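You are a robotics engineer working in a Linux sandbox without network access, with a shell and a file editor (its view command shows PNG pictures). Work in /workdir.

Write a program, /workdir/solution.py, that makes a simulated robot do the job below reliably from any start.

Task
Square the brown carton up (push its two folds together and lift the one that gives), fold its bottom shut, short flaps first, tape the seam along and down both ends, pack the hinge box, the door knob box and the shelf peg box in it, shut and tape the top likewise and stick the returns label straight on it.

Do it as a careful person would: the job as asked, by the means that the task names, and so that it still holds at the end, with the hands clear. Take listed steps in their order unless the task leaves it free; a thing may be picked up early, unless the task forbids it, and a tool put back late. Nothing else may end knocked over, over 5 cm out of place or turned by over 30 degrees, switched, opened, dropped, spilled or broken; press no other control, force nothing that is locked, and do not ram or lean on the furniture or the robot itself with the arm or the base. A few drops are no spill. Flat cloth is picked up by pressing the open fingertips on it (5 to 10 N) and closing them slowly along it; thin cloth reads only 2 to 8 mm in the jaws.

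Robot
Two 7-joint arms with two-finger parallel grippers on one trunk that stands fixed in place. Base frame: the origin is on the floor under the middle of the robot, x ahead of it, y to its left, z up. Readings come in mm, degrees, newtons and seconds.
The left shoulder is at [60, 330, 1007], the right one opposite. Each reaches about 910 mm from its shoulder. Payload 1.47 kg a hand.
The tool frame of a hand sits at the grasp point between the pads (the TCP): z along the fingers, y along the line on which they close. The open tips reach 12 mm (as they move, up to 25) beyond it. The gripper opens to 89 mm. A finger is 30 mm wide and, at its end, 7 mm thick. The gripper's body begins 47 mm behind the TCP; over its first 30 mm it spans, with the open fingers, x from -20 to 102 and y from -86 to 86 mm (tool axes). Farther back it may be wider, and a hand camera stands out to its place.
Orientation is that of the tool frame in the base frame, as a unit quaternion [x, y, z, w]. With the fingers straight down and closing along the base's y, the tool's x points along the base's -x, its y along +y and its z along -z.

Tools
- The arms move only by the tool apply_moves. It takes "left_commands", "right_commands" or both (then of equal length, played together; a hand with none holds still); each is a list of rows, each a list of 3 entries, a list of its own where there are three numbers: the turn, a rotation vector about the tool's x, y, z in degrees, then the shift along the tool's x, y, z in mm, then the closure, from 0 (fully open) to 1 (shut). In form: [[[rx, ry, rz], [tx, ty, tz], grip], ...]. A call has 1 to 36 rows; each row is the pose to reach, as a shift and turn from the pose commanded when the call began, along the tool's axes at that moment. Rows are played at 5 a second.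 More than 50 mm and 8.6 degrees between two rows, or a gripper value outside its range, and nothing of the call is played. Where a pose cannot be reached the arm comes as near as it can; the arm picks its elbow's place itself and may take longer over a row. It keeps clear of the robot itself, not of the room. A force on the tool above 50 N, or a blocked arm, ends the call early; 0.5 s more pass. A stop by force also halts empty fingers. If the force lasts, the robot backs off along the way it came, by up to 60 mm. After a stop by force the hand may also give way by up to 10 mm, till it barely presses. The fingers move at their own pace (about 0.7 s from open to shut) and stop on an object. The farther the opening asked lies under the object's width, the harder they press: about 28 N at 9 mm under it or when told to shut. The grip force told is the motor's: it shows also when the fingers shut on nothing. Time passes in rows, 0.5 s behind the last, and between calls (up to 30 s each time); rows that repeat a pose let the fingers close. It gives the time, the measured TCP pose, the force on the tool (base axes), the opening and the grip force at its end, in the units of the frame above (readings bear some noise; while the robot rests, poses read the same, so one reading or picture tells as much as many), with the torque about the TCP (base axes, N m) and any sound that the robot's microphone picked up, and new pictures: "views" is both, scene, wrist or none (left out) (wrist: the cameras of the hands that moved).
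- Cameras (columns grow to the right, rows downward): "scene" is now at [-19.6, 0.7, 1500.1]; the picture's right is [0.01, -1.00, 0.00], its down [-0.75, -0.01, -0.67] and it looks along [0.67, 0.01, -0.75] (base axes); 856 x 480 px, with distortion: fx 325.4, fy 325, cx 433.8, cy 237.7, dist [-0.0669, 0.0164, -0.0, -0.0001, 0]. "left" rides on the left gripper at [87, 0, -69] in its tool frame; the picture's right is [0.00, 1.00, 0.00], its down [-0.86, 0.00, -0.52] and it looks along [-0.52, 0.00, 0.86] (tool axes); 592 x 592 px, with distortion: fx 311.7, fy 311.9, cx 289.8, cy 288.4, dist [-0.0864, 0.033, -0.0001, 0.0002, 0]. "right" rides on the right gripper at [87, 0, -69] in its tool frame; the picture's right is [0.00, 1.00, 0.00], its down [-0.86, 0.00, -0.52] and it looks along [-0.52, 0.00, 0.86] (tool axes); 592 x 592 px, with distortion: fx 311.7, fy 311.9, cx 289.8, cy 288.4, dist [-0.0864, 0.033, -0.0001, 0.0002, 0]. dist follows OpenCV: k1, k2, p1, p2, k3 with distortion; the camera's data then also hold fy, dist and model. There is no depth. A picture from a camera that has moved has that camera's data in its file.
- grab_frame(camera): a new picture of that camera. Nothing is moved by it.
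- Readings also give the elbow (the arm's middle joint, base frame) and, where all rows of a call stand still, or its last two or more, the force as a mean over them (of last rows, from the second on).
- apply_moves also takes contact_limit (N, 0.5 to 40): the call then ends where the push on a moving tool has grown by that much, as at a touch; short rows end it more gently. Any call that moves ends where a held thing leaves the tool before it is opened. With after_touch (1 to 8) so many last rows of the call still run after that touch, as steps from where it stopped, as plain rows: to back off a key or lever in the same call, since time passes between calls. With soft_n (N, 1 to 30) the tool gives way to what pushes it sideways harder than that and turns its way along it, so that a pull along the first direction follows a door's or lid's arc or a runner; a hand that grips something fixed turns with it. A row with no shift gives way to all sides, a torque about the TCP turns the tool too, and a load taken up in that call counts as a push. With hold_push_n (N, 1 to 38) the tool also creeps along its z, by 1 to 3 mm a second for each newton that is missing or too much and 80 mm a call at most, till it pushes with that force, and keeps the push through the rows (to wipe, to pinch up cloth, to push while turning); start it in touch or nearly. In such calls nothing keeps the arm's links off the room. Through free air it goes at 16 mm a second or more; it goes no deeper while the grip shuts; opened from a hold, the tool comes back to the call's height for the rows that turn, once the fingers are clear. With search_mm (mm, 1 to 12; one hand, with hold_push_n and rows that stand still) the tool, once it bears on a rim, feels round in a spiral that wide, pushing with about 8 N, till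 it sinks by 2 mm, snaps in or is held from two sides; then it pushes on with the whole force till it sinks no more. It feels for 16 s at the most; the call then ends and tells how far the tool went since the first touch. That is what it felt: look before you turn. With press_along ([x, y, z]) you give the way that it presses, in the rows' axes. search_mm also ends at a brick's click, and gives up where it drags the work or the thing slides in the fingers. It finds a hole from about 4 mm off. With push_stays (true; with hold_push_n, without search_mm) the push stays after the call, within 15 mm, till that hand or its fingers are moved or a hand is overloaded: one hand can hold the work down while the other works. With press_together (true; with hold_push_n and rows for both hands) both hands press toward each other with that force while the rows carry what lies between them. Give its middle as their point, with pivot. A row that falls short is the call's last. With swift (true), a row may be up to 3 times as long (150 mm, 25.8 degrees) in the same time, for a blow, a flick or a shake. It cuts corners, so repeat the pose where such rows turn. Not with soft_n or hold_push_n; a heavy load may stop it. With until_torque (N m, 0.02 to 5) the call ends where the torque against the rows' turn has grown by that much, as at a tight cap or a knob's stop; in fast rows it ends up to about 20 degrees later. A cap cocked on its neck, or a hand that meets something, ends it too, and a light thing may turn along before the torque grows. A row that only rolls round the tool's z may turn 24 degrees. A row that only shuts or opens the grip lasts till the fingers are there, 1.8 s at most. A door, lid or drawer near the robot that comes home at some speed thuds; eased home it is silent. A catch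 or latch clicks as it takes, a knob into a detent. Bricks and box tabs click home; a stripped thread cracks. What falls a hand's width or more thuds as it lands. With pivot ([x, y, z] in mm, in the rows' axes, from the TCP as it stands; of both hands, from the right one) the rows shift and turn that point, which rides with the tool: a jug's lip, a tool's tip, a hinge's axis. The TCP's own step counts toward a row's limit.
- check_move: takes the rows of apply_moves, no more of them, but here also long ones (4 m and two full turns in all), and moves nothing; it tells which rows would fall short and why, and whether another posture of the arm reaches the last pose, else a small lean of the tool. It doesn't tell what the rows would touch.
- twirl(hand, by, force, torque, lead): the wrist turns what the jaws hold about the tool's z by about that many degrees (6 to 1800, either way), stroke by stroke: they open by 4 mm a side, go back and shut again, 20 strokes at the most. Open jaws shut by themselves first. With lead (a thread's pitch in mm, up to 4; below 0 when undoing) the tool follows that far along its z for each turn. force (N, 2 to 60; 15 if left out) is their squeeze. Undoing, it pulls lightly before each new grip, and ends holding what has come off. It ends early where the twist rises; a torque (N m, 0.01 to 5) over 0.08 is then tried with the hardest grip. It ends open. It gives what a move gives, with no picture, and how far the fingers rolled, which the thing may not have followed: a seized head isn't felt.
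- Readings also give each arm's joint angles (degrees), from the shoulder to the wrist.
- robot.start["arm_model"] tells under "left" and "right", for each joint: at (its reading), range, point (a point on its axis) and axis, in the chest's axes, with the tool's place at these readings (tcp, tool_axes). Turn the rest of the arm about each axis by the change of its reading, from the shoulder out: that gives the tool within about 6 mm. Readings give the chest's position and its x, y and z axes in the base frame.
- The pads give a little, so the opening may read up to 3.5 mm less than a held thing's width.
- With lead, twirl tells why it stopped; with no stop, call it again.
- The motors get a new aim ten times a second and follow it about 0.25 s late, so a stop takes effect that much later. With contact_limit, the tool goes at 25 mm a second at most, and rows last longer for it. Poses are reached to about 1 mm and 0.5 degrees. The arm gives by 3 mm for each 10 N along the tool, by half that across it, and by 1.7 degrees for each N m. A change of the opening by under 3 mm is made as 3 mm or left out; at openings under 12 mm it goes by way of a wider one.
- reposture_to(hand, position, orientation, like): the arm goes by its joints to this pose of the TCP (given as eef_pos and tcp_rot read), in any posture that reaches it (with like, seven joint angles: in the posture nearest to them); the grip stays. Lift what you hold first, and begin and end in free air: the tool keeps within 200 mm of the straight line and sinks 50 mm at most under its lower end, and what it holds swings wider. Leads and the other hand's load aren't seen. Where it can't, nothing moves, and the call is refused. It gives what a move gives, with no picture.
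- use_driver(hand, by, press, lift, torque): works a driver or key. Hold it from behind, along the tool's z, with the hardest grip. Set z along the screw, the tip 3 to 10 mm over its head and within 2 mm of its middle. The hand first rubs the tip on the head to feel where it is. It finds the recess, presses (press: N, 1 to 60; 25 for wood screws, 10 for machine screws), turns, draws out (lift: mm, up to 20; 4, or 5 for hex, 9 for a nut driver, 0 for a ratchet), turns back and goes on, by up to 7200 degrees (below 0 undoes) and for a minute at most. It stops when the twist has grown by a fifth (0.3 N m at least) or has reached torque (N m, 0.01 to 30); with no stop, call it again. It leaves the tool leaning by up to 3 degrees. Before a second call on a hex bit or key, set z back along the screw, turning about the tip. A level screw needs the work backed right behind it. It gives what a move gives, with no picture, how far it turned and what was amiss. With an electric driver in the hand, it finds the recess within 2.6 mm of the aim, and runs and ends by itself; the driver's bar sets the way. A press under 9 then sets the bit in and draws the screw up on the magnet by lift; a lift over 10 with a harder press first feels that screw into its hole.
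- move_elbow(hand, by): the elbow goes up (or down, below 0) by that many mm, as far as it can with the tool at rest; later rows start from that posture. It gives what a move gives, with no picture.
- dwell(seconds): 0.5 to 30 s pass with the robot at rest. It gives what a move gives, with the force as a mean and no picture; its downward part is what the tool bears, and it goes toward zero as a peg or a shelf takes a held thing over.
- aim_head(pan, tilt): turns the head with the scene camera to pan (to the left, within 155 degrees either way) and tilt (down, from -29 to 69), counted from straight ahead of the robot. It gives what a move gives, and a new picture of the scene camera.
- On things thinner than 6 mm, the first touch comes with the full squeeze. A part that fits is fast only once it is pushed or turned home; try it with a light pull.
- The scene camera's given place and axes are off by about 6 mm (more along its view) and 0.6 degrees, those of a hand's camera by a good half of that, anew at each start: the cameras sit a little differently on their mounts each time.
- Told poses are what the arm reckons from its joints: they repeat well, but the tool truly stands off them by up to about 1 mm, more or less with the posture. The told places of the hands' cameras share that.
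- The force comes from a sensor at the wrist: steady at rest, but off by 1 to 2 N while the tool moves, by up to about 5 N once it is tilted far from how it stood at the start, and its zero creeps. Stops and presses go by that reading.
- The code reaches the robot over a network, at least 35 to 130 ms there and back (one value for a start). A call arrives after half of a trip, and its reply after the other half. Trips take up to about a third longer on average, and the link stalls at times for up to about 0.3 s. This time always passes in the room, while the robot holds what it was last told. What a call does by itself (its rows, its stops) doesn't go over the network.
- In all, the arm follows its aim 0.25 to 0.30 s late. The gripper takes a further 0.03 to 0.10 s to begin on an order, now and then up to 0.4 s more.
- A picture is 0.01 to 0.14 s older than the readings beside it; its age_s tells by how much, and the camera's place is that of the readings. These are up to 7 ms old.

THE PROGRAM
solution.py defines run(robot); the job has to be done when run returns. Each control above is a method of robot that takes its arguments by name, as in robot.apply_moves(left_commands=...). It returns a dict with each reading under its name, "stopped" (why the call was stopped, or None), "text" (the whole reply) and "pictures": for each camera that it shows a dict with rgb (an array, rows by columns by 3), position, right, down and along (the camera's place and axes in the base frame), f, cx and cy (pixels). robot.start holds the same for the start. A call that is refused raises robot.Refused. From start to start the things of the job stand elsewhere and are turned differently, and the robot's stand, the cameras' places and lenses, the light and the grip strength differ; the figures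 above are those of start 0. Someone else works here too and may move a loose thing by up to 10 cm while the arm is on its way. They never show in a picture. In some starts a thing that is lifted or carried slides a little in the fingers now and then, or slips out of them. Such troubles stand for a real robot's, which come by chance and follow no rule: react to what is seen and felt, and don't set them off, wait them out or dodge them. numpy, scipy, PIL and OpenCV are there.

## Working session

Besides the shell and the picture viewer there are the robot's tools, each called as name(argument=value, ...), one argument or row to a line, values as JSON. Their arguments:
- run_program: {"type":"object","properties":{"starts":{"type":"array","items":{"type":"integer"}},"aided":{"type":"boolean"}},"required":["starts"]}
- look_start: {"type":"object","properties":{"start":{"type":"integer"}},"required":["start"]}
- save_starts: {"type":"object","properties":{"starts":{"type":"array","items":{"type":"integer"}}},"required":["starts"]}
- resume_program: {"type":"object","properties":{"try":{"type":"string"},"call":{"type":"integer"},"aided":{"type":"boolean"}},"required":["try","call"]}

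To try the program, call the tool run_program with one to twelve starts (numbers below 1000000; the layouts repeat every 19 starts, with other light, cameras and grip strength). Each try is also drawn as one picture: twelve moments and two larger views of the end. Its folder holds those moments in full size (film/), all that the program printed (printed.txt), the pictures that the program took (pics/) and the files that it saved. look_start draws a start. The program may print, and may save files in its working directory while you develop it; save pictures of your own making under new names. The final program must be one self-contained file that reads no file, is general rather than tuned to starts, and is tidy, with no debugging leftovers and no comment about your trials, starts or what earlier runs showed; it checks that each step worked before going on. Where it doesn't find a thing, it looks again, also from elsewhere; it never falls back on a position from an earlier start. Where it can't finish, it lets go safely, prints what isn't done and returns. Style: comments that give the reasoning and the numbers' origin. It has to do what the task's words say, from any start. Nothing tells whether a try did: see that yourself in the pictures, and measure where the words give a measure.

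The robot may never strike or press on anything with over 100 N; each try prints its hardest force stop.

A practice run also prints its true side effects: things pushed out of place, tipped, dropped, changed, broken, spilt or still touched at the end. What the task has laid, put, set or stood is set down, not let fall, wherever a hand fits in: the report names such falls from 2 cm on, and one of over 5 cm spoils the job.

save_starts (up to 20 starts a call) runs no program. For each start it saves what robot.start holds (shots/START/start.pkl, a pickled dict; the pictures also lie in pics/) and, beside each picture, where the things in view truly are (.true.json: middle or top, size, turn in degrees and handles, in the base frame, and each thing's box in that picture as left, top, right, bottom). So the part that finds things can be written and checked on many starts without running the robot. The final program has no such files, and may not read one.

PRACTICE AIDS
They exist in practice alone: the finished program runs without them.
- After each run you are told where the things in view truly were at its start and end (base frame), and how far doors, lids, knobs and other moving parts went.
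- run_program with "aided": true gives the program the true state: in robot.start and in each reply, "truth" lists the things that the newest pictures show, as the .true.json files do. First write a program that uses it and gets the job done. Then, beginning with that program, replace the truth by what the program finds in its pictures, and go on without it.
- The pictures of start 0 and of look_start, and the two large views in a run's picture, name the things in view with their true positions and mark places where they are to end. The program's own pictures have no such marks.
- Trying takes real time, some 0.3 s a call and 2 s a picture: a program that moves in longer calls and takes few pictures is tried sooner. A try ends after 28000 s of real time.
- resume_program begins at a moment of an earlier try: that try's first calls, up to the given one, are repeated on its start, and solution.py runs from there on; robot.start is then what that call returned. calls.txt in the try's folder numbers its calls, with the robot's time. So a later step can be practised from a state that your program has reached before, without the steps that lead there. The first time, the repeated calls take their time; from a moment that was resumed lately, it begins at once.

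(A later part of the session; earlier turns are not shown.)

```bash
cd /workdir && cat src/04_vision.py src/05_plan.py
```

```text
# ---------------------------------------------------------------- seeing

BENCH = 720     # height of the bench top


def ramp(value, none, full):
    return np.clip((value - none) / (full - none), 0, 1)


class View:
    """One picture, its camera's geometry, and maps of the colours that matter."""

    def __init__(self, picture, mount):
        self.picture = picture
        self.mount = mount      # the camera's slip on its mount: 3 shifts, 3 turns
        rows, columns = picture['rgb'].shape[:2]
        # in a hand's square picture the gripper's own body fills the lowest sixth
        self.size = vec(columns, rows * (0.84 if rows == columns else 1))
        self.maps = self.colour_maps()

    def camera(self, mount=None):
        mount = self.mount if mount is None else mount
        axes = np.column_stack([self.picture[name] for name in ('right', 'down', 'along')])
        slip = Rotation.from_rotvec(mount[3:], degrees=True).as_matrix()
        return self.picture['position'] + axes @ mount[:3], axes @ slip

    def pixels(self, points, mount=None):
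        place, axes = self.camera(mount)
        local = (points - place) @ axes
        flat = np.clip(local[..., :2] / np.maximum(local[..., 2:], 1), -3, 3)
        pic, r2 = self.picture, (flat ** 2).sum(-1, keepdims=True)
        k1, k2, _, _, k3 = pic['dist']      # the tangential terms stay far under a pixel
        flat = flat * (1 + r2 * (k1 + r2 * (k2 + r2 * k3)))
        return flat * (pic['f'], pic['fy']) + (pic['cx'], pic['cy'])

    def inside(self, pixels):
        return ((pixels > 3) & (pixels < self.size - 4)).all(-1)

    @staticmethod
    def sample(image, pixels):
        pixels = np.clip(pixels, -9, 9999).astype(np.float32)
        return cv2.remap(image, pixels[..., 0], pixels[..., 1], cv2.INTER_LINEAR)

    def colour_maps(self):
        """0 to 1 per pixel for each colour, with the grey bench as the white balance."""
        rgb = cv2.GaussianBlur(self.picture['rgb'].astype(np.float32), (0, 0), 0.6) + 6
        pixels = self.pixels(plan_points(BENCH, 8))
        seen = self.sample(rgb, pixels)[self.inside(pixels)]
        if len(seen) < 200:
            seen = rgb[::8, ::8].reshape(-1, 3)
        tint = np.ptp(seen, axis=1) / seen.max(1)
        dull = seen[(tint < 0.3) & (seen.mean(1) > 60) & (seen.mean(1) < 200)]
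        grey = np.median(dull, axis=0) if len(dull) else vec(128, 128, 128)
        hue, sat, value = cv2.split(cv2.cvtColor(rgb / grey.astype(np.float32), cv2.COLOR_RGB2HSV))

        def near(middle, half):
            return ramp(np.abs(wrap(hue - middle)), half + 6, half)

        return {'card': near(36, 13) * ramp(sat, 0.08, 0.45) * ramp(value, 0.25, 0.4),
                'red': near(4, 13) * ramp(sat, 0.15, 0.5),
                'green': near(122, 35) * ramp(sat, 0.1, 0.33),
                'blue': near(217, 15) * ramp(sat, 0.22, 0.48),
                'white': ramp(value, 1.05, 1.5) * ramp(sat, 0.35, 0.2),
                'grey': ramp(sat, 0.25, 0.15) * ramp(value, 0.3, 0.5),
                'dark': ramp(value, 0.6, 0.3)}

    def shows(self, colour, points):
        """How much of a colour the picture has at these points in the room."""
        pixels = self.pixels(np.atleast_2d(points)[None] if np.ndim(points) < 3 else points)
        return self.sample(self.maps[colour], pixels) * self.inside(pixels)

    def warmth(self, points):
        """The logarithm of red over blue at these points, which neither shade nor exposure changes."""
        pixels = self.pixels(np.array([points]))
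        rgb = self.sample(self.picture['rgb'].astype(np.float32), pixels)[0] + 6
        return np.where(self.inside(pixels)[0], np.log(rgb[:, 0] / rgb[:, 2]), np.nan)

    def scale(self, place):
        """Pixels for each mm at a place."""
        return self.picture['f'] / norm(place - self.camera()[0])


PLAN_CORNER, PLAN_SIZE, CELL = vec(330, -980), vec(640, 1480), 4    # what the arms can reach


def plan_points(z, cell=CELL):
    y, x = np.meshgrid(np.arange(0, PLAN_SIZE[1], cell), np.arange(0, PLAN_SIZE[0], cell))
    return np.stack([x + PLAN_CORNER[0], y + PLAN_CORNER[1], np.full_like(x, z)], -1)


def raster(parts, corner=PLAN_CORNER, size=PLAN_SIZE):
    """1 in the plan's cells that lie under one of the convex parts."""
    image = np.zeros((size // CELL).astype(int), np.uint8)
    for part in parts:
        cells = np.round((part[:, :2] - corner) / CELL).astype(np.int32)
        cv2.fillConvexPoly(image, cv2.convexHull(cells[:, ::-1].copy()), 1)
    return image


def overhead(views, colour, z):
    """A colour's map on the level z, as the mean of the views whose fingers hide it not."""
    points, total, count = plan_points(z), 0, 0
    for view in views:
        clear = view.inside(view.pixels(points)) - view.shows('dark', points)
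        total, count = total + clear * view.shows(colour, points), count + clear
    return total / np.maximum(count, 0.5)


def block(x, y, z):
    """The corners of a block that spans the three ranges."""
    return vec(*[(a, b, c) for a in x for b in y for c in z])


class Thing:
    """A thing as convex parts. Its state is x, y, yaw and what else shapes it."""

    def __init__(self, parts, colours, state, doubt):
        self.parts = parts                  # the rest of the state -> corners of each part
        self.colours = colours
        self.state = np.array(state, float)
        self.doubt = np.array(doubt, float)     # how far each number may be off
        self.match = 0.0                    # share of its outline that the pictures showed

    place = property(lambda self: vec(*self.state[:2], 0))
    yaw = property(lambda self: self.state[2])
    along = property(lambda self: heading(self.state[2]))
    across = property(lambda self: heading(self.state[2] + 90))

    def at(self, along, across, z):
        return self.place + along * self.along + across * self.across + z * UP

    def put(self, parts):
        """Parts given in its own frame, where they are in the room."""
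        return [self.place + part @ (self.along, self.across, UP) for part in parts]

    def corners(self):
        return self.put(self.parts(*self.state[3:]))

    def moved(self, x, y, yaw, *shape):
        state = (x, y, yaw, *shape, *self.state[3 + len(shape):])
        return Thing(self.parts, self.colours, state, self.doubt)

    def outline(self, view):
        """Points round its silhouette, as weights on its corners, with their outward normals."""
        place, axes = view.camera()
        parts = self.corners()
        local = (np.vstack(parts) - place) @ axes
        flat = local[:, :2] / np.maximum(local[:, 2:], 1) * view.picture['f']
        edges, first = [], 0
        for index, part in enumerate(parts):
            ring = first + cv2.convexHull(flat[first:first + len(part)].astype(np.float32),
                                          returnPoints=False)[:, 0]
            sides = flat[np.roll(ring, -1)] - flat[ring]
            normals = sides[:, ::-1] * (1, -1) / (norm(sides)[:, None] + 1e-9)
            edges.append((index, ring, sides, normals))
            first += len(part)
        weights, outward, one = [], [], np.eye(len(flat))
        for index, ring, sides, normals in edges:
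            for a, b, side, normal in zip(ring, np.roll(ring, -1), sides, normals):
                count = int(min(norm(side) / 4 + 0.5, 30))
                t = (np.arange(count)[:, None] + 0.5) / max(count, 1)
                mix = one[a] * (1 - t) + one[b] * t
                for other, others_ring, _, others_normals in edges:
                    if other != index:
                        beyond = (mix @ flat + 3 * normal)[:, None] - flat[others_ring]
                        mix = mix[((beyond * others_normals).sum(-1) > 0).any(1)]
                weights.append(mix)
                outward.append(np.tile(normal, (len(mix), 1)))
        return np.vstack(weights), np.vstack(outward)

    def edges_in(self, view, reach):
        """Where the picture has the thing's colour end, within reach (mm) of its outline."""
        weights, normals = self.outline(view)
        points = weights @ np.vstack(self.corners())
        pixels = view.pixels(points)
        shown = view.inside(pixels)
        weights, normals, pixels = weights[shown], normals[shown], pixels[shown]
        if not len(pixels):
            return weights, normals, pixels, np.zeros(0)
        span = max(2.5, reach * view.scale(points.mean(0)))
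        offsets = np.arange(-span - 2, span + 2.1, 0.5)
        rays = pixels[:, None] + offsets[:, None] * normals[:, None]
        profile = np.minimum(1, sum(view.sample(view.maps[c], rays) for c in self.colours))
        fall = profile[:, :-6] - profile[:, 6:]     # over three pixels, a blurred edge's width
        best = (fall * (1 - 0.3 * (offsets[3:-3] / span) ** 2)).argmax(1)
        rows, window = np.arange(len(best)), best[:, None] + np.arange(6)
        slope = np.maximum(profile[:, :-1] - profile[:, 1:], 0)[rows[:, None], window] ** 2 + 1e-9
        offset = (slope * (offsets[window] + 0.25)).sum(1) / slope.sum(1)
        return weights, normals, pixels + offset[:, None] * normals, ramp(fall[rows, best], 0.15, 0.5)


def fit(things, views, reach=16, mounts=()):
    """Moves the things' outlines onto the pictures' edges, ignoring what hides them.

    The given camera mounts, pairs of (slip, doubt), are fitted along with them.
    """
    unknowns = [(thing.state, thing.doubt) for thing in things] + list(mounts)
    before = np.concatenate([values for values, _ in unknowns])
    doubt = np.concatenate([doubt for _, doubt in unknowns])
    cuts = np.cumsum([len(values) for values, _ in unknowns])[:-1]

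    def put(numbers):
        for (values, _), new in zip(unknowns, np.split(numbers, cuts)):
            values[:] = new

    def gaps(numbers):
        put(numbers)
        corners = {thing: np.vstack(thing.corners()) for thing in things}
        return np.concatenate([((view.pixels(weights @ corners[thing]) - seen) * normals).sum(1)
                               for thing, view, weights, normals, seen, _ in found])

    now = before.copy()
    for span in np.geomspace(reach, 3, 6):
        found = [(thing, view, *thing.edges_in(view, span)) for thing in things for view in views]
        sharp = np.concatenate([entry[-1] for entry in found])
        gap = gaps(now)
        J = np.column_stack([gaps(now + step) - gap for step in np.diag(doubt / 100)]) * 100
        change = np.zeros(len(now))
        for tolerance in np.geomspace(span / 2, max(span / 8, 0.6), 4):
            # neighbouring samples share their errors, so each counts for a third
            trust = sharp / (1 + ((gap + J @ change) / tolerance) ** 2) ** 2 / 3
            change = np.linalg.solve(J.T @ (J * trust[:, None]) + np.eye(len(now)),
                                     (before - now) / doubt - J.T @ (trust * gap))
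        now += change * doubt
        put(now)
    gap = np.split(np.abs(gaps(now)), np.cumsum([len(entry[-1]) for entry in found]))
    for thing in things:        # an edge agrees within 1.5 pixels or 1.2 mm
        agrees = np.concatenate([entry[-1] * (off < max(1.5, 1.2 * entry[1].scale(thing.at(0, 0, BENCH))))
                                 for entry, off in zip(found, gap) if entry[0] is thing])
        thing.match = agrees.sum() / max(20, len(agrees))


def best_fit(guesses, views, reach=16):
    for guess in guesses:
        fit([guess], views, reach)
    return max(guesses, key=lambda guess: guess.match)


def search(thing, views, bench, taken):
    """Finds a low thing anywhere: where its colour best fills its shape and ends round it."""
    level = np.vstack(thing.corners())[:, 2].max()
    seen = overhead(views, thing.colours[0], level) * (raster([bench]) > raster(taken))
    yaws, scores, guesses = range(-180, 180, 10), [], []
    for yaw in yaws:
        shape = raster(thing.moved(0, 0, yaw).corners(), vec(-248, -248), vec(500, 500))
        ring = cv2.dilate(shape, np.ones((9, 9))) - shape
        scores.append(cv2.filter2D(seen, -1, shape / shape.sum() - ring / ring.sum(),
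                                   borderType=cv2.BORDER_CONSTANT))
    scores, points = np.array(scores), plan_points(0)
    for _ in range(5):      # look-alikes, such as the white leaflet, lose on their outlines
        index, *cell = np.unravel_index(scores.argmax(), scores.shape)
        guesses.append(thing.moved(*points[tuple(cell)][:2], yaws[index]))
        scores[:, norm(points - guesses[-1].place) < 70] = -1
    return best_fit(guesses, views)


def bench_top(views):
    """Points that span the largest grey patch, kept off its rim, where the red floor shows."""
    grey = cv2.erode((overhead(views, 'grey', BENCH) > 0.6).astype(np.uint8), np.ones((7, 7)))
    count, patches, stats, _ = cv2.connectedComponentsWithStats(grey)
    require(count > 1, 'the bench is not in view')
    return plan_points(BENCH)[patches == 1 + stats[1:, cv2.CC_STAT_AREA].argmax()]


# ---------------------------------------------------------------- the things
# Their sizes are measured on the things themselves.

LONG, SHORT, FLAP = 220, 150, 75        # the carton's walls from fold to fold, and its flaps
FLAT_HALF, TUBE_HALF = 187, 126.5       # flat: middle to fold, middle to the flaps' edges
# The long flaps' hinges while it stands on its top flaps, and once it is turned over;
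# the short flaps' hinges lie 3 lower, and the shut flaps' face 2 higher.
BOTTOM_RIM, TOP_RIM = BENCH + 177, BENCH + 103
BOXES = {'hinge box': ('blue', 100, 52, 36), 'door knob box': ('green', 70, 45, 38),
         'shelf peg box': ('red', 65, 42, 30)}
LABEL_LENGTH, LABEL_WIDTH, FEEDER_TOP = 114, 76, BENCH + 75
FEEDER = [block((-57, 57), (-38, 38), (FEEDER_TOP,)), block((-34, 84), (-55, 55), (BENCH + 30,))]
HANDLE_HEIGHT = BENCH + 29
ROLLER = vec(239.5, -34, 0)             # in the gun's frame, from the handle's middle


def disc(x, y, z, radius):
    return vec(*[vec(x, y, z) + radius * heading(a) for a in range(0, 360, 15)])


GUN = [block((-58, 72), (-11, 11), (BENCH,)), disc(130, 27, BENCH, 56),
       block((60, 250), (-50, 0), (BENCH,))]


def flat_carton():
    """Its yaw runs from the fold beside the upper short wall to the other fold."""
    parts = [block((-FLAT_HALF, FLAT_HALF), (-50, 50), (1, 10)),
             block((-33, 183), (-TUBE_HALF, TUBE_HALF), (9, 13)),
             block((-183, 33), (-TUBE_HALF, TUBE_HALF), (0, 4)),
             block((-183, -39), (-124, 124), (4, 10)), block((39, 183), (-124, 124), (2, 8))]
    return Thing(lambda: [part + BENCH * UP for part in parts], ['card'], (0, 0, 0), (20, 20, 8))


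def lying_tube(place, yaw, skew):
    """Its place is the middle of the long wall that it lies on."""
    def parts(skew):
        wall = vec(cos(skew), 0, sin(skew))
        return [block((-LONG / 2 - 2, LONG / 2 + 2), (-TUBE_HALF, TUBE_HALF), (-2, SHORT + 3))
                @ (X, Y, wall) + (BENCH + 4) * UP]
    return Thing(parts, ['card'], (*place[:2], yaw, skew), (20, 20, 8, 15))


def standing_carton(rim, place, yaw, skew=90, flaps=(0, 0, 0, 0)):
    """Its yaw runs along the seam, away from the robot. The upper flaps are the near and far
    short ones, then the left and right long ones; at 0 they stand up, at 90 they are shut."""
    def parts(skew, *flaps):
        short, end, card = heading(skew), heading(skew - 90), 4 / max(sin(skew), 0.3)
        walls = block(vec(-1, 1) * (LONG / 2 + card), vec(-1, 1) * (SHORT / 2 + card), (BENCH, rim))
        hinges = [(side * 112 * X + (rim - 3) * UP, side * end, 72 * short) for side in (-1, 1)]
        hinges += [(side * 77 * short + rim * UP, side * Y, 108 * X) for side in (1, -1)]
        return [walls @ (X, short, UP)] + [
            hinge + block((-1, 1), (0, FLAP), (-2, 2))
            @ (half, UP * cos(fold) - out * sin(fold), out * cos(fold) + UP * sin(fold))
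            for (hinge, out, half), fold in zip(hinges, flaps)]
    return Thing(parts, ['card'], (*place[:2], yaw, skew, *flaps), (20, 20, 8, 6, 12, 12, 12, 12))


def small_box(name, floor=BENCH):
    colour, length, width, height = BOXES[name]
    body = block((-length / 2, length / 2), (-width / 2, width / 2), (floor, floor + height))
    return Thing(lambda: [body], [colour, 'white'], (0, 0, 0), (15, 15, 20))


def label_sheet(z):
    sheet = block((-LABEL_LENGTH / 2, LABEL_LENGTH / 2), (-LABEL_WIDTH / 2, LABEL_WIDTH / 2), (z,))
    return Thing(lambda: [sheet], ['white'], (0, 0, 0), (15, 15, 10))


HANDLE, HUB = block((-57.5, 72), (-10, 10), (-15, 15)), disc(130, 25.5, 25.5, 36.5)


def tape_gun():
    """Its red parts: the handle, whose middle is its place, and the roll's hub."""
    parts = [part + HANDLE_HEIGHT * UP for part in (HANDLE, HUB)]
    return Thing(lambda: parts, ['red'], (0, 0, 0), (15, 15, 8))


def gun_grip(x, z, pitch=47, twist=0):
    """The tool's pose in the gun's frame. The gun is held slantwise from behind, its handle against
    the palm, which bears its weight; it can slide and droop between the pads, and twist a little."""
    return vec(x, 0, z), turn(UP, -twist) @ frame(vec(sin(pitch), 0, -cos(pitch)), X)


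def held_gun(pose, z):
    """The red parts in a hand. Its state ends with the camera's sideways error and the grip."""
    def parts(error, *grip):
        place, R = gun_grip(*grip)
        return [pose[0] + (part - place - error * Y) @ R @ pose[1].T for part in (HANDLE, HUB)]
    return Thing(parts, ['red'], (0, 0, 0, 0, 33, z, 47, 0), (0.01, 0.01, 0.01, 3, 8, 8, 8, 3))


def fallen_gun(handle, twist, roll):
    """The handle and the tape roll of a gun that lies rolled by quarter turns about its handle.
    On edge it rests on the handle's end, and on its nose or its tape roll."""
    pitch, height = {0: (0, 29), 90: (7, 18), 180: (0, 26), 270: (21, 30)}[roll]

    def parts(roll):
        R = turn(Y, -pitch) @ turn(X, roll)
        return [part @ R.T + (BENCH + height) * UP
                for part in (HANDLE, np.vstack([disc(130, 27, z, 56) for z in (-25, 25)]))]
    return Thing(parts, ['red', 'card'], (*handle.place[:2], handle.yaw + twist, roll), (15, 15, 8, 2))


# ---------------------------------------------------------------- where to work

def patch(along, across):
    return block(along, across, (0,))


def room_round(parts):
    """For each cell of the plan, its distance from the parts; below 0 inside them."""
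    filled = raster(parts)
    outside, inside = (cv2.distanceTransform(image, cv2.DIST_L2, 5) for image in (1 - filled, filled))
    return CELL * (np.minimum(outside, 999) - inside)


def least(room, parts, places=np.zeros((1, 3))):
    """The least value of a plan under the parts, for each of the places that they are moved to."""
    corner = np.vstack(parts).min(0)[:2]
    cells = np.argwhere(raster(parts, corner, vec(900, 900))[::2, ::2]) * 2
    cells = cells + ((places[:, None, :2] + corner - PLAN_CORNER) / CELL).round().astype(int)
    cells = np.clip(cells, 0, np.array(room.shape) - 1)
    return room[cells[..., 0], cells[..., 1]].min(1)


class Site(Thing):
    """The room that a step takes on the bench, about the thing that it works on."""
    MARGIN = 25

    def __init__(self, room, stand, reach, aside=-np.inf):
        super().__init__(lambda: room, [], (0, 0, 0), ())
        self.stand = stand      # what has to lie on the bench
        self.reach = reach      # a hand, where it has to get, and how far from its shoulder that may be
        self.aside = aside      # how far its axis has to pass to the left of the right shoulder

    def choose(self, wish, yaws, obstacles, bench, arms):
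        """Takes the pose nearest to the wish (x, y, yaw) that leaves it room and is in reach."""
        room, off_bench = room_round(obstacles), room_round([bench])
        offsets = np.arange(-240, 241, 12)
        places = vec(*[(wish[0] + x, wish[1] + y, 0) for x in offsets for y in offsets])
        choices = []
        for yaw in yaws:
            self.state[:] = 0, 0, yaw
            lack = (np.maximum(0, self.MARGIN - least(room, self.corners(), places))
                    + np.maximum(0, -least(-off_bench, self.put([self.stand]), places)))
            lack += np.maximum(0, self.aside - (places - arms[RIGHT].shoulder) @ self.across)
            for hand, along, across, limit in self.reach:
                span = places + self.at(along, across, 0) - at_height(arms[hand].shoulder, 0)
                lack += np.maximum(0, norm(span) - limit)
            cost = 20 * lack + norm(places[:, :2] - wish[:2]) + 2 * abs(wrap(yaw - wish[2]))
            choices.append((cost.min(), *places[cost.argmin(), :2], yaw))
        self.state[:] = min(choices)[1:]
        return self


def squaring_site():
    """The flat carton, a hand at each fold, and the left hand coming for its near flap."""
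    return Site([patch((-FLAT_HALF, FLAT_HALF), (-TUBE_HALF, TUBE_HALF)),
                 patch((-245, -FLAT_HALF), (-100, 25)), patch((FLAT_HALF, 250), (-20, 20)),
                 patch((-230, 0), (-280, -120))],
                patch((-200, 200), (-40, 40)),
                [(LEFT, -200, 0, 725), (RIGHT, 200, 0, 715), (LEFT, 0, -121, 820)])


def shearing_site():
    """The standing carton, its far wall held while the near one swings from side to side."""
    far = patch((-115, 115), (79, 79))
    swings = [np.vstack([far, far - (SHORT + 8) * heading(skew)]) for skew in (35, 65, 90, 115, 145)]
    return Site(swings, patch((-110, 110), (-55, 79)), [(LEFT, -80, 77, 750), (RIGHT, 200, 0, 650)])


def taping_site():
    """The standing carton, and the gun's nose beyond both ends of its seam. The right wrist runs
    170 beside the seam and cannot come within 210 of its shoulder; the carton may turn a little."""
    return Site([patch((-120, 120), (-90, 90)), patch((-260, 170), (-35, 35))],
                patch((-65, 65), (-45, 45)), [(LEFT, -60, 30, 720), (RIGHT, 112, 0, 690)], 432)


def packing_site():
    """The carton as it turns over, the left hand beside it, and that hand's reach into it."""
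    return Site([patch((-150, 150), (-80, 80)), patch((-30, 30), (80, 170))],
                patch((-85, 85), (-70, 70)), [(LEFT, 33, 6, 725)])


def hand_room(grasp, parts):
    """The least distance of the fingers, the knuckles and the body from what stands as high as they."""
    place, R, grip = grasp
    half = (1 - grip) * FULL_OPENING / 2
    hand = Thing(None, [], (*place[:2], yaw_of(R[:, 0])), ())
    return min(least(room_round([part for part in parts if part[:, 2].max() > place[2] + height]),
                     hand.put([patch(along, (-across, across))]))[0]
               for along, across, height in (((-16, 16), half + 14, -22), ((-18, 18), 50 + 0.8 * half, 20),
                                             ((-25, 105), 45, 50)))


def parking_site():
    """A small box, and the open fingers on either side of it."""
    return Site([patch((-50, 50), (-30, 30)), patch((-15, 15), (-65, 65))],
                patch((-60, 60), (-40, 40)), [(LEFT, 0, 0, 690)])
```

```bash
cd /workdir && dev/L 12 "hops" 220
```

```text
== runs/079_start10
[0] #0 found [571 -687 11]0.86 [674 -345 -66]0.81 [784 -73 -1]0.96 [528 -62 -101]0.51 [697 -18 -11]0.46 [537 70 -56]0.90
 sites [626 -309 -70] [605 -170 -80] [533 -254 -55] [554 -130 0]
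[1] #23 STOP #35 stopped in row 5 (left hand): the held thing left the tool; the 
 trouble #35 [502. -44. 893.] [451. -420. 1130.] Trouble in clearing room for the carton: the left hand lost what it carried
 stock #54 [571 -687 11]0.87 [505 -54 -102]0.44 [697 -18 -11]0.49 [536 70 -56]0.91
[1] #54 again #82 green m=0.37 [701.8 -20.6 -13.2] moved 1
 again #92 green m=0.64 [726.9 196.5 -11.6] moved 6
[2] #111 drag #116 card [673. -345. -66.]->[626. -309. -70.]
[3] #152 [4] #171 [5] #184 [6] #202 see #226 m=0.54 [540 -255 -61 88 95 94 1 -1] d=9/-1 err [1.8 3. -0.6] th=89 [89, 91, 0, 0] z=846 tilt=90
[7] #226 see #243 m=0.65 [548 -253 -49 88 95 98 92 95] d=8/7 err [-1.1 3.3 0.6] th=88 [90, 91, 90, 88] z=846 tilt=90
 REFUSED after #258 reposture_to it found no way there; nothing moved
 REFUSED after #258 reposture_to it found no way there; nothing moved
 REFUSED after #306 reposture_to it found no way there; nothing moved
 see #320 m=0.74 [548 -254 -49 88 78 99 88 84] d=1/-0 err [-0.7 1.8 0.6] th=88 [90, 91, 90, 90] z=846 tilt=90
[8] #325 see #341 m=0.69 [551 -130 0 92 85 82 84 90] d=124/49 err [-2.1 2.4 -0.4] th=92 [0, -1, 0, 1] z=772 tilt=90
[9] #341 [10] #363 [11] #391 [12] #415 packed -39/z745/t0 23/z745/t6 -8/z778/t0
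 trouble #487 [532. -143. 907.] [458. -279. 898.] Trouble in shutting and taping the top: the long flaps do not give
 stock #514 [579 -685 11]0.86
[15] #514 see #519 m=0.59 [533 -239 -52 91 96 93 -15 -25] d=6/9 err [-1.3 1.8 0.7] th=92 [75, 92, -14, 3] z=772 tilt=90
 trouble #527 [520. -142. 908.] [474. -289. 897.] Trouble in shutting and taping the top: the long flaps do not give
 stock #550 [579 -686 11]0.87
[15] #550 see #555 m=0.57 [539 -237 -43 93 96 94 -15 -33] d=6/10 err [-2.1 -0.7 -0.6] th=92 [75, 92, -13, 4] z=772 tilt=90
 trouble #561 [511. -147. 908.] [489. -298. 898.] Trouble in shutting and taping the top: the long flaps do not give
 stock #584 [579 -685 11]0.86
[15] #584 see #589 m=0.59 [545 -235 -32 92 96 98 -14 -41] d=7/10 err [-1.4 -0.6 -0.1] th=92 [75, 92, -12, 4] z=772 tilt=90
 trouble #595 [502. -150. 906.] [505. -305. 897.] Trouble in shutting and taping the top: the long flaps do not give
 stock #618 [579 -685 11]0.86
[15] #618 see #623 m=0.59 [549 -231 -23 91 95 102 -12 -47] d=5/9 err [-1.3 1.1 0.1] th=92 [75, 92, -11, 4] z=772 tilt=90
 trouble #629 [491. -157. 907.] [518. -309. 898.] TROUBLE the long flaps do not give
end wall 1394
== runs/079_start14
[0] #0 found [572 -589 11]0.82 [558 -267 -92]0.56 [784 -1 32]1.00 [510 102 -111]0.56 [623 134 -52]0.70 [621 237 -106]0.87
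 sites [558 -267 -94] [605 -170 -80] [533 -218 -51] [578 -142 0]
[1] #19 [2] #19 [3] #55 [4] #74 [5] #87 [6] #105 [7] #128 STOP #161 stopped in row 6 (right hand): the held thing left the tool; the
 #161 heard: thud
 trouble #161 [494. -147. 931.] [605. -584. 924.] Trouble in shutting and taping the bottom: the right hand lost what it carried
 stock #184 [582 -591 4]0.82 [509 103 -110]0.50 [623 135 -52]0.66 [621 238 -106]0.88
[7] #184 see #189 m=0.69 [539 -211 -52 88 96 97 92 54] d=5/-1 err [-1.8 2.5 -0.9] th=87 [89, 93, 53, 51] z=846 tilt=90
 REFUSED after #217 reposture_to it found no way there; nothing moved
 REFUSED after #262 reposture_to it found no way there; nothing moved
 REFUSED after #263 reposture_to it found no way there; nothing moved
 REFUSED after #265 reposture_to it found no way there; nothing moved
[8] #282 see #302 m=0.71 [582 -144 0 93 96 85 88 93] d=83/51 err [1.9 0.5 -0.3] th=93 [0, ?, 0, 1] z=772 tilt=90
[9] #302 [10] #324 [11] #352 STOP #366 stopped in row 4 (left hand): the held thing left the tool; the 
 trouble #366 [597. 153. 883.] [450. -420. 1130.] Trouble in packing the door knob box: the left hand lost what it carried
 stock #385 [574 -589 11]0.82 [612 140 -50]0.66 [621 238 -106]0.84
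[11] #385 [12] #409 packed -32/z745/t6 24/z745/t7 -4/z778/t3
 REFUSED after #507 reposture_to it found no way there; nothing moved
 REFUSED after #507 reposture_to it found no way there; nothing moved
 REFUSED after #552 reposture_to it found no way there; nothing moved
 REFUSED after #554 reposture_to it found no way there; nothing moved
 see #567 m=0.73 [531 -219 -55 92 81 76 85 83] d=1/-0 err [-1. 0.6 0.2] th=92 [90, 90, 90, 90] z=772 tilt=90
[16] #572 [17] #597 The carton is packed, taped and labelled.
end wall 1484
== runs/079_start15
[0] #0 found [570 -637 10]0.83 [627 -291 -87]0.74 [659 10 14]0.88 [535 30 -89]0.57 [569 174 -37]0.74 [735 161 -181]0.95
 sites [591 -315 -88] [557 -206 -80] [533 -266 -55] [554 -178 0]
[1] #15 drag #18 blue [533. 30. -89.]->[521. 66. -89.]
 again #36 blue m=0.52 [501.2 124.9 -88.8] moved 62
[2] #56 drag #61 card [626. -291. -87.]->[591. -315. -88.]
[3] #99 [4] #118 [5] #131 [6] #148 [7] #171 STOP #202 stopped in row 4 (right hand): the held thing left the tool; the
 trouble #202 [494. -195. 931.] [607. -635. 894.] Trouble in shutting and taping the bottom: the right hand lost what it carried
 stock #225 [559 -634 -3]0.80 [633 255 -90]0.59 [569 174 -37]0.78 [735 161 -181]0.97
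[7] #225 see #234 m=0.70 [536 -261 -54 88 96 82 92 54] d=5/0 err [-2.1 3.4 0.1] th=87 [89, 89, 53, 52] z=846 tilt=90
 REFUSED after #267 reposture_to it found no way there; nothing moved
 REFUSED after #267 reposture_to it found no way there; nothing moved
 grip #272 [27.3 -3.9] pitch 47.5 twist 0.1
 REFUSED after #313 reposture_to it found no way there; nothing moved
[8] #336 see #358 m=0.69 [553 -175 1 91 84 70 86 86] d=89/53 err [-0.9 4.9 0.7] th=93 [0, -1, 0, 1] z=772 tilt=90
[9] #358 [10] #380 [11] #408 [12] #432 packed -33/z745/t7 21/z745/t6 -7/z778/t3
 again #520 red m=0.54 [577.2 -647.2 11.8] moved 8
 REFUSED after #532 reposture_to it found no way there; nothing moved
 STOP #549 stopped in row 9 (left hand): the held thing left the tool; the 
 REFUSED after #582 reposture_to it found no way there; nothing moved
 REFUSED after #583 reposture_to it found no way there; nothing moved
 see #596 m=0.82 [532 -264 -58 92 79 106 84 86] d=2/1 err [-0. 1.3 0.8] th=92 [90, 90, 90, 90] z=772 tilt=90
[16] #601 [17] #624 The carton is packed, taped and labelled.
end wall 1593
== runs/079_start17
[0] #0 found [522 -537 11]0.87 [566 -204 -94]0.65 [703 129 0]0.99 [451 158 -59]0.60 [542 124 -78]0.70 [645 238 -49]0.81
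 sites [566 -204 -94] [605 -158 -80] [605 -170 -35] [590 -130 0]
[1] #15 [2] #15 [3] #45 [4] #62 [5] #75 [6] #87 see #110 m=0.56 [629 -194 -40 86 100 105 2 0] d=33/-1 err [1. 2.5 -0.3] th=87 [100, 100, 0, 0] z=846 tilt=90
[7] #110 [8] #211 see #229 m=0.66 [592 -129 0 94 86 84 88 95] d=76/31 err [2.4 2.8 -0.5] th=92 [0, ?, 0, 0] z=772 tilt=90
[9] #229 [10] #251 [11] #279 [12] #303 packed -31/z745/t6 23/z745/t7 -4/z778/t3
[13] #327 [14] #339 [15] #364 see #390 m=0.53 [603 -171 -38 92 84 98 88 90] d=0/-0 err [-0.9 1. 0. ] th=92 [90, 90, 90, 87] z=772 tilt=90
 again #393 red m=0.67 [527.3 -539.6 10.7] moved 8
 trouble #409 [544. -116. 853.] [695. -244. 1109.] Trouble in shutting and taping the top: the gun sits askew in the fingers
 stock #447 [527 -540 11]0.85
[15] #447 REFUSED after #529 reposture_to it found no way there; nothing moved
[16] #548 [17] #571 The carton is packed, taped and labelled.
end wall 1590
== runs/079_start18
[0] #0 found [524 -539 11]0.88 [636 -233 -14]0.82 [694 58 -23]0.96 [460 155 -76]0.62 [577 75 -168]0.65 [631 292 -56]0.78
 sites [600 -185 -52] [605 -158 -80] [605 -170 -35] [578 -130 0]
[1] #19 [2] #38 drag #44 card [636. -232. -14.]->[600. -185. -52.]
[3] #80 [4] #99 [5] #112 [6] #128 [7] #159 grip #202 [35. 0.9] pitch 51.1 twist 0.3
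[8] #255 see #273 m=0.75 [579 -130 0 91 95 86 88 90] d=49/29 err [0.6 2.4 -0.1] th=92 [0, ?, 0, 0] z=772 tilt=90
[9] #273 [10] #295 [11] #323 [12] #347 packed -31/z745/t6 27/z746/t7 -4/z778/t3
[13] #371 [14] #383 [15] #407 [16] #501 [17] #530 The carton is packed, taped and labelled.
end wall 1489
== runs/079_start20
[0] #0 found [573 -587 11]0.80 [676 -298 -96]0.74 [699 101 -15]0.98 [562 168 -80]0.74 [531 -119 -9]0.62 [670 206 -176]0.90
 sites [640 -250 -100] [605 -170 -80] [605 -170 -35] [590 -130 0]
[1] #15 STOP #27 stopped in row 7 (left hand): the held thing left the tool; the 
 #27 heard: thud
 trouble #27 [500. -112. 948.] [451. -419. 1129.] Trouble in clearing room for the carton: the left hand lost what it carried
 stock #46 [573 -587 11]0.81 [562 168 -80]0.74 [502 -118 -191]0.63 [669 206 -176]0.91
[1] #46 [2] #67 drag #72 card [676. -297. -96.]->[640. -250. -100.]
[3] #117 [4] #136 [5] #149 [6] #163 [7] #186 [8] #282 see #300 m=0.66 [589 -128 0 92 95 85 89 93] d=42/32 err [0.6 2.6 0.3] th=93 [0, ?, 0, 1] z=772 tilt=90
[9] #300 [10] #322 [11] #350 [12] #374 drag #381 red [669. 207. -176.]->[645. 243. -176.]
 packed -32/z745/t6 25/z745/t7 -3/z778/t3
[13] #419 [14] #431 [15] #452 [16] #545 [17] #572 The carton is packed, taped and labelled.
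end wall 1496
== runs/079_start22
[0] #0 found [672 -635 11]0.88 [658 -286 -89]0.72 [837 51 4]1.00 [632 6 -158]0.41 [640 107 -50]0.67 [792 159 -159]0.43
 sites [658 -286 -88] [641 -146 -80] [641 -170 -35] [626 -94 0]
[1] #15 [2] #53 [3] #82 [4] #105 [5] #118 [6] #136 [7] #164 [8] #260 see #278 m=0.60 [620 -90 0 93 85 88 87 91] d=89/31 err [-2.9 4.9 0.2] th=93 [0, ?, 0, 0] z=772 tilt=90
[9] #278 [10] #300 [11] #332 again #340 green m=0.50 [603.1 243.9 -79.5] moved 57
[12] #363 again #368 red m=0.95 [812. 166.9 -157.9] moved 21
 packed -32/z745/t6 26/z746/t7 -4/z778/t3
 STOP #469 stopped in row 7 (left hand): the held thing left the tool; the 
 REFUSED after #502 reposture_to it found no way there; nothing moved
[16] #521 [17] #546 The carton is packed, taped and labelled.
end wall 1533
== runs/079_start27
[0] #0 found [523 -687 10]0.82 [683 -259 -97]0.75 [713 8 21]0.91 [586 174 -158]0.61 [519 -57 -136]0.45 [531 49 -144]0.88
 sites [671 -283 -76] [593 -182 -80] [557 -278 -55] [554 -166 0]
[1] #15 [2] #53 drag #58 card [683. -259. -97.]->[671. -283. -76.]
[3] #96 [4] #115 [5] #128 [6] #146 [7] #169 see #190 m=0.53 [563 -277 -52 87 95 86 93 89] d=8/6 err [0.2 1.3 0.6] th=88 [90, 91, 90, 87] z=846 tilt=90
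 REFUSED after #207 reposture_to it found no way there; nothing moved
 REFUSED after #254 reposture_to it found no way there; nothing moved
[8] #273 see #291 m=0.73 [555 -165 1 90 85 84 89 88] d=110/53 err [0.2 2.6 0.6] th=92 [0, -1, 0, 1] z=772 tilt=90
[9] #291 [10] #313 [11] #341 [12] #365 packed -26/z744/t5 26/z746/t7 -1/z778/t3
[15] #430 STRAIN #431 l 6.9 [-43 -26 34 123 65 87 119]
 see #444 m=0.58 [553 -280 -59 93 96 79 88 85] d=2/-1 err [1.8 0.1 0.3] th=92 [90, 90, 90, 88] z=772 tilt=90
 REFUSED after #458 reposture_to it found no way there; nothing moved
 REFUSED after #458 reposture_to it found no way there; nothing moved
 STOP #475 stopped in row 5 (left hand): the held thing left the tool; the 
 REFUSED after #508 reposture_to it found no way there; nothing moved
[16] #527 [17] #554 The carton is packed, taped and labelled.
end wall 1494
== runs/079_start30
[0] #0 found [525 -639 11]0.80 [567 -294 -83]0.69 [708 53 2]0.95 [489 16 -102]0.62 [589 -8 -176]0.68 [744 -73 -180]0.81
 sites [555 -294 -88] [605 -170 -80] [605 -182 -35] [590 -130 0]
[1] #19 again #70 red m=0.53 [843.6 -101.7 -168.3] moved 103
 again #76 red m=0.31 [619.6 -689.7 -191. ] moved 629
 trouble #83 [579. -409. 975.] [450. -420. 1130.] [[45. 88. 77. 19. -112. 24. 86.]] [[20. -34. -40. 124. 16. 68. -1.]]
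Trouble in clearing room for the carton: the left hand fell short of its aim
 stock #102 [525 -638 11]0.80 [464 62 -102]0.68 [587 145 -177]0.73 [743 -74 -180]0.80
[1] #102 [2] #122 [3] #152 [4] #171 [5] #188 [6] #204 [7] #228 grip #272 [36. -2.4] pitch 47.5 twist 1.2
[8] #324 see #342 m=0.68 [593 -128 0 91 95 83 88 89] d=52/30 err [2.8 3.8 0.4] th=92 [0, ?, 0, 1] z=772 tilt=90
[9] #342 [10] #364 again #372 blue m=0.32 [510.8 30.7 -99.9] moved 55
 see #388 m=0.84 [604 -132 8 91 -3 -1 -45 -46] d=14/8 err [2.1 3.6 0.4] th=92 [0, -1, -44, -45] z=772 tilt=90
[11] #395 [12] #419 packed -30/z744/t6 29/z746/t8 2/z778/t4
[13] #445 [14] #457 [15] #478 [16] #572 again #595 white m=0.99 [578.3 -213.2 -39.5] moved 6
[17] #595 again #595 white m=0.99 [578.3 -213.2 -39.5] moved 6
 again #616 white m=0.95 [578.4 -213.1 -39.4] moved 7
The carton is packed, taped and labelled.
end wall 1620
== runs/079_start40
[0] #0 found [574 -539 11]0.87 [588 -240 -93]0.66 [760 107 4]1.00 [628 195 -29]0.60 [585 69 -25]0.71 [534 310 -95]0.81
 sites [588 -216 -88] [605 -170 -80] [605 -170 -35] [590 -130 0]
[1] #19 [2] #38 drag #43 card [588. -239. -93.]->[588. -216. -88.]
[3] #81 [4] #104 [5] #117 [6] #135 [7] #163 [8] #259 see #277 m=0.73 [589 -130 0 92 86 85 87 90] d=43/31 err [-0.5 2. 0. ] th=92 [0, ?, 0, 0] z=772 tilt=90
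[9] #277 [10] #299 again #307 blue m=0.40 [647.2 120. -30.1] moved 80
 again #314 blue m=0.37 [646.4 119. -29.8] moved 0
 trouble #317 [646. 119. 760.] [450. -421. 1131.] Trouble in packing the hinge box: a thing is not seen where it lay, nor near by
 stock #336 [574 -543 12]0.86 [647 118 -30]0.65 [515 142 -85]0.67 [534 310 -96]0.80
[10] #336 again #344 blue m=0.35 [646.4 119.2 -29.9] moved 1
 again #347 blue m=0.35 [646.8 119.4 -29.9] moved 0
[11] #360 [12] #384 packed -28/z744/t6 29/z746/t8 2/z778/t4
[13] #408 [14] #423 [15] #447 [16] #542 [17] #563 The carton is packed, taped and labelled.
end wall 1506
== runs/079_start42
[0] #0 found [523 -488 10]0.93 [652 -69 -79]0.79 [704 215 -2]0.96 [471 190 -109]0.81 [569 163 -4]0.82 [535 310 -124]0.86
 sites [652 -81 -76] [605 -158 -60] [605 -170 -35] [590 -130 0]
[1] #19 [2] #45 [3] #77 [4] #102 [5] #119 [6] #131 [7] #156 see #178 m=0.51 [610 -167 -31 89 97 97 85 90] d=7/6 err [-0. 1.1 0.3] th=88 [90, 90, 90, 88] z=846 tilt=90
 grip #199 [30.8 -0.9] pitch 48.2 twist 0.3
 STOP #239 stopped in row 1 (right hand): the held thing left the tool; the
 #239 heard: thud
 trouble #239 [451. 150. 1130.] [508. -418. 1201.] Trouble in shutting and taping the bottom: the right hand lost what it carried
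 stock #291 [521 -489 10]0.81 [471 190 -110]0.76 [643 366 -184]0.64 [535 310 -123]0.86
[7] #291 trouble #304 [450. 149. 1131.] [557. -483. 921.] Trouble in shutting and taping the bottom: a thing is not seen where it lay, nor near by
 stock #354 [521 -489 10]0.81 [471 190 -110]0.77 [643 366 -184]0.66 [535 310 -123]0.86
[7] #354 trouble #367 [449. 150. 1131.] [556. -484. 920.] Trouble in shutting and taping the bottom: a thing is not seen where it lay, nor near by
 stock #417 [521 -489 10]0.81 [471 190 -110]0.77 [643 366 -184]0.63 [535 310 -123]0.86
[7] #417 trouble #430 [450. 151. 1130.] [556. -483. 919.] Trouble in shutting and taping the bottom: a thing is not seen where it lay, nor near by
 stock #480 [521 -489 10]0.81 [471 190 -109]0.78 [643 366 -4]0.66 [535 310 -123]0.86
[7] #480 trouble #493 [450. 150. 1130.] [556. -483. 920.] Trouble in shutting and taping the bottom: a thing is not seen where it lay, nor near by
 stock #543 [521 -489 10]0.81 [471 190 -110]0.76 [643 366 -184]0.66 [535 310 -123]0.85
[7] #543 trouble #556 [450. 151. 1130.] [555. -483. 922.] TROUBLE a thing is not seen where it lay, nor near by
end wall 1150
== runs/079_start43
[0] #0 found [623 -636 11]0.85 [665 -207 -88]0.77 [826 39 -24]1.00 [612 42 -179]0.64 [650 202 -10]0.76 [716 99 -85]0.90
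 sites [653 -219 -88] [605 -170 -80] [605 -170 -35] [602 -118 0]
[1] #15 [2] #34 [3] #66 [4] #83 [5] #96 [6] #109 [7] #133 [8] #228 see #246 m=0.71 [600 -114 0 91 85 84 89 89] d=55/30 err [0.2 4.9 -0. ] th=92 [0, ?, 0, 0] z=772 tilt=90
[9] #246 [10] #268 [11] #292 again #300 green m=0.56 [592.6 280.8 -13.2] moved 96
[12] #323 packed -29/z744/t6 23/z745/t7 -4/z778/t3
[13] #347 [14] #359 [15] #380 again #401 red m=0.59 [624. -649.3 12.2] moved 10
 REFUSED after #456 reposture_to it found no way there; nothing moved
[16] #479 [17] #502 The carton is packed, taped and labelled.
end wall 1456
```

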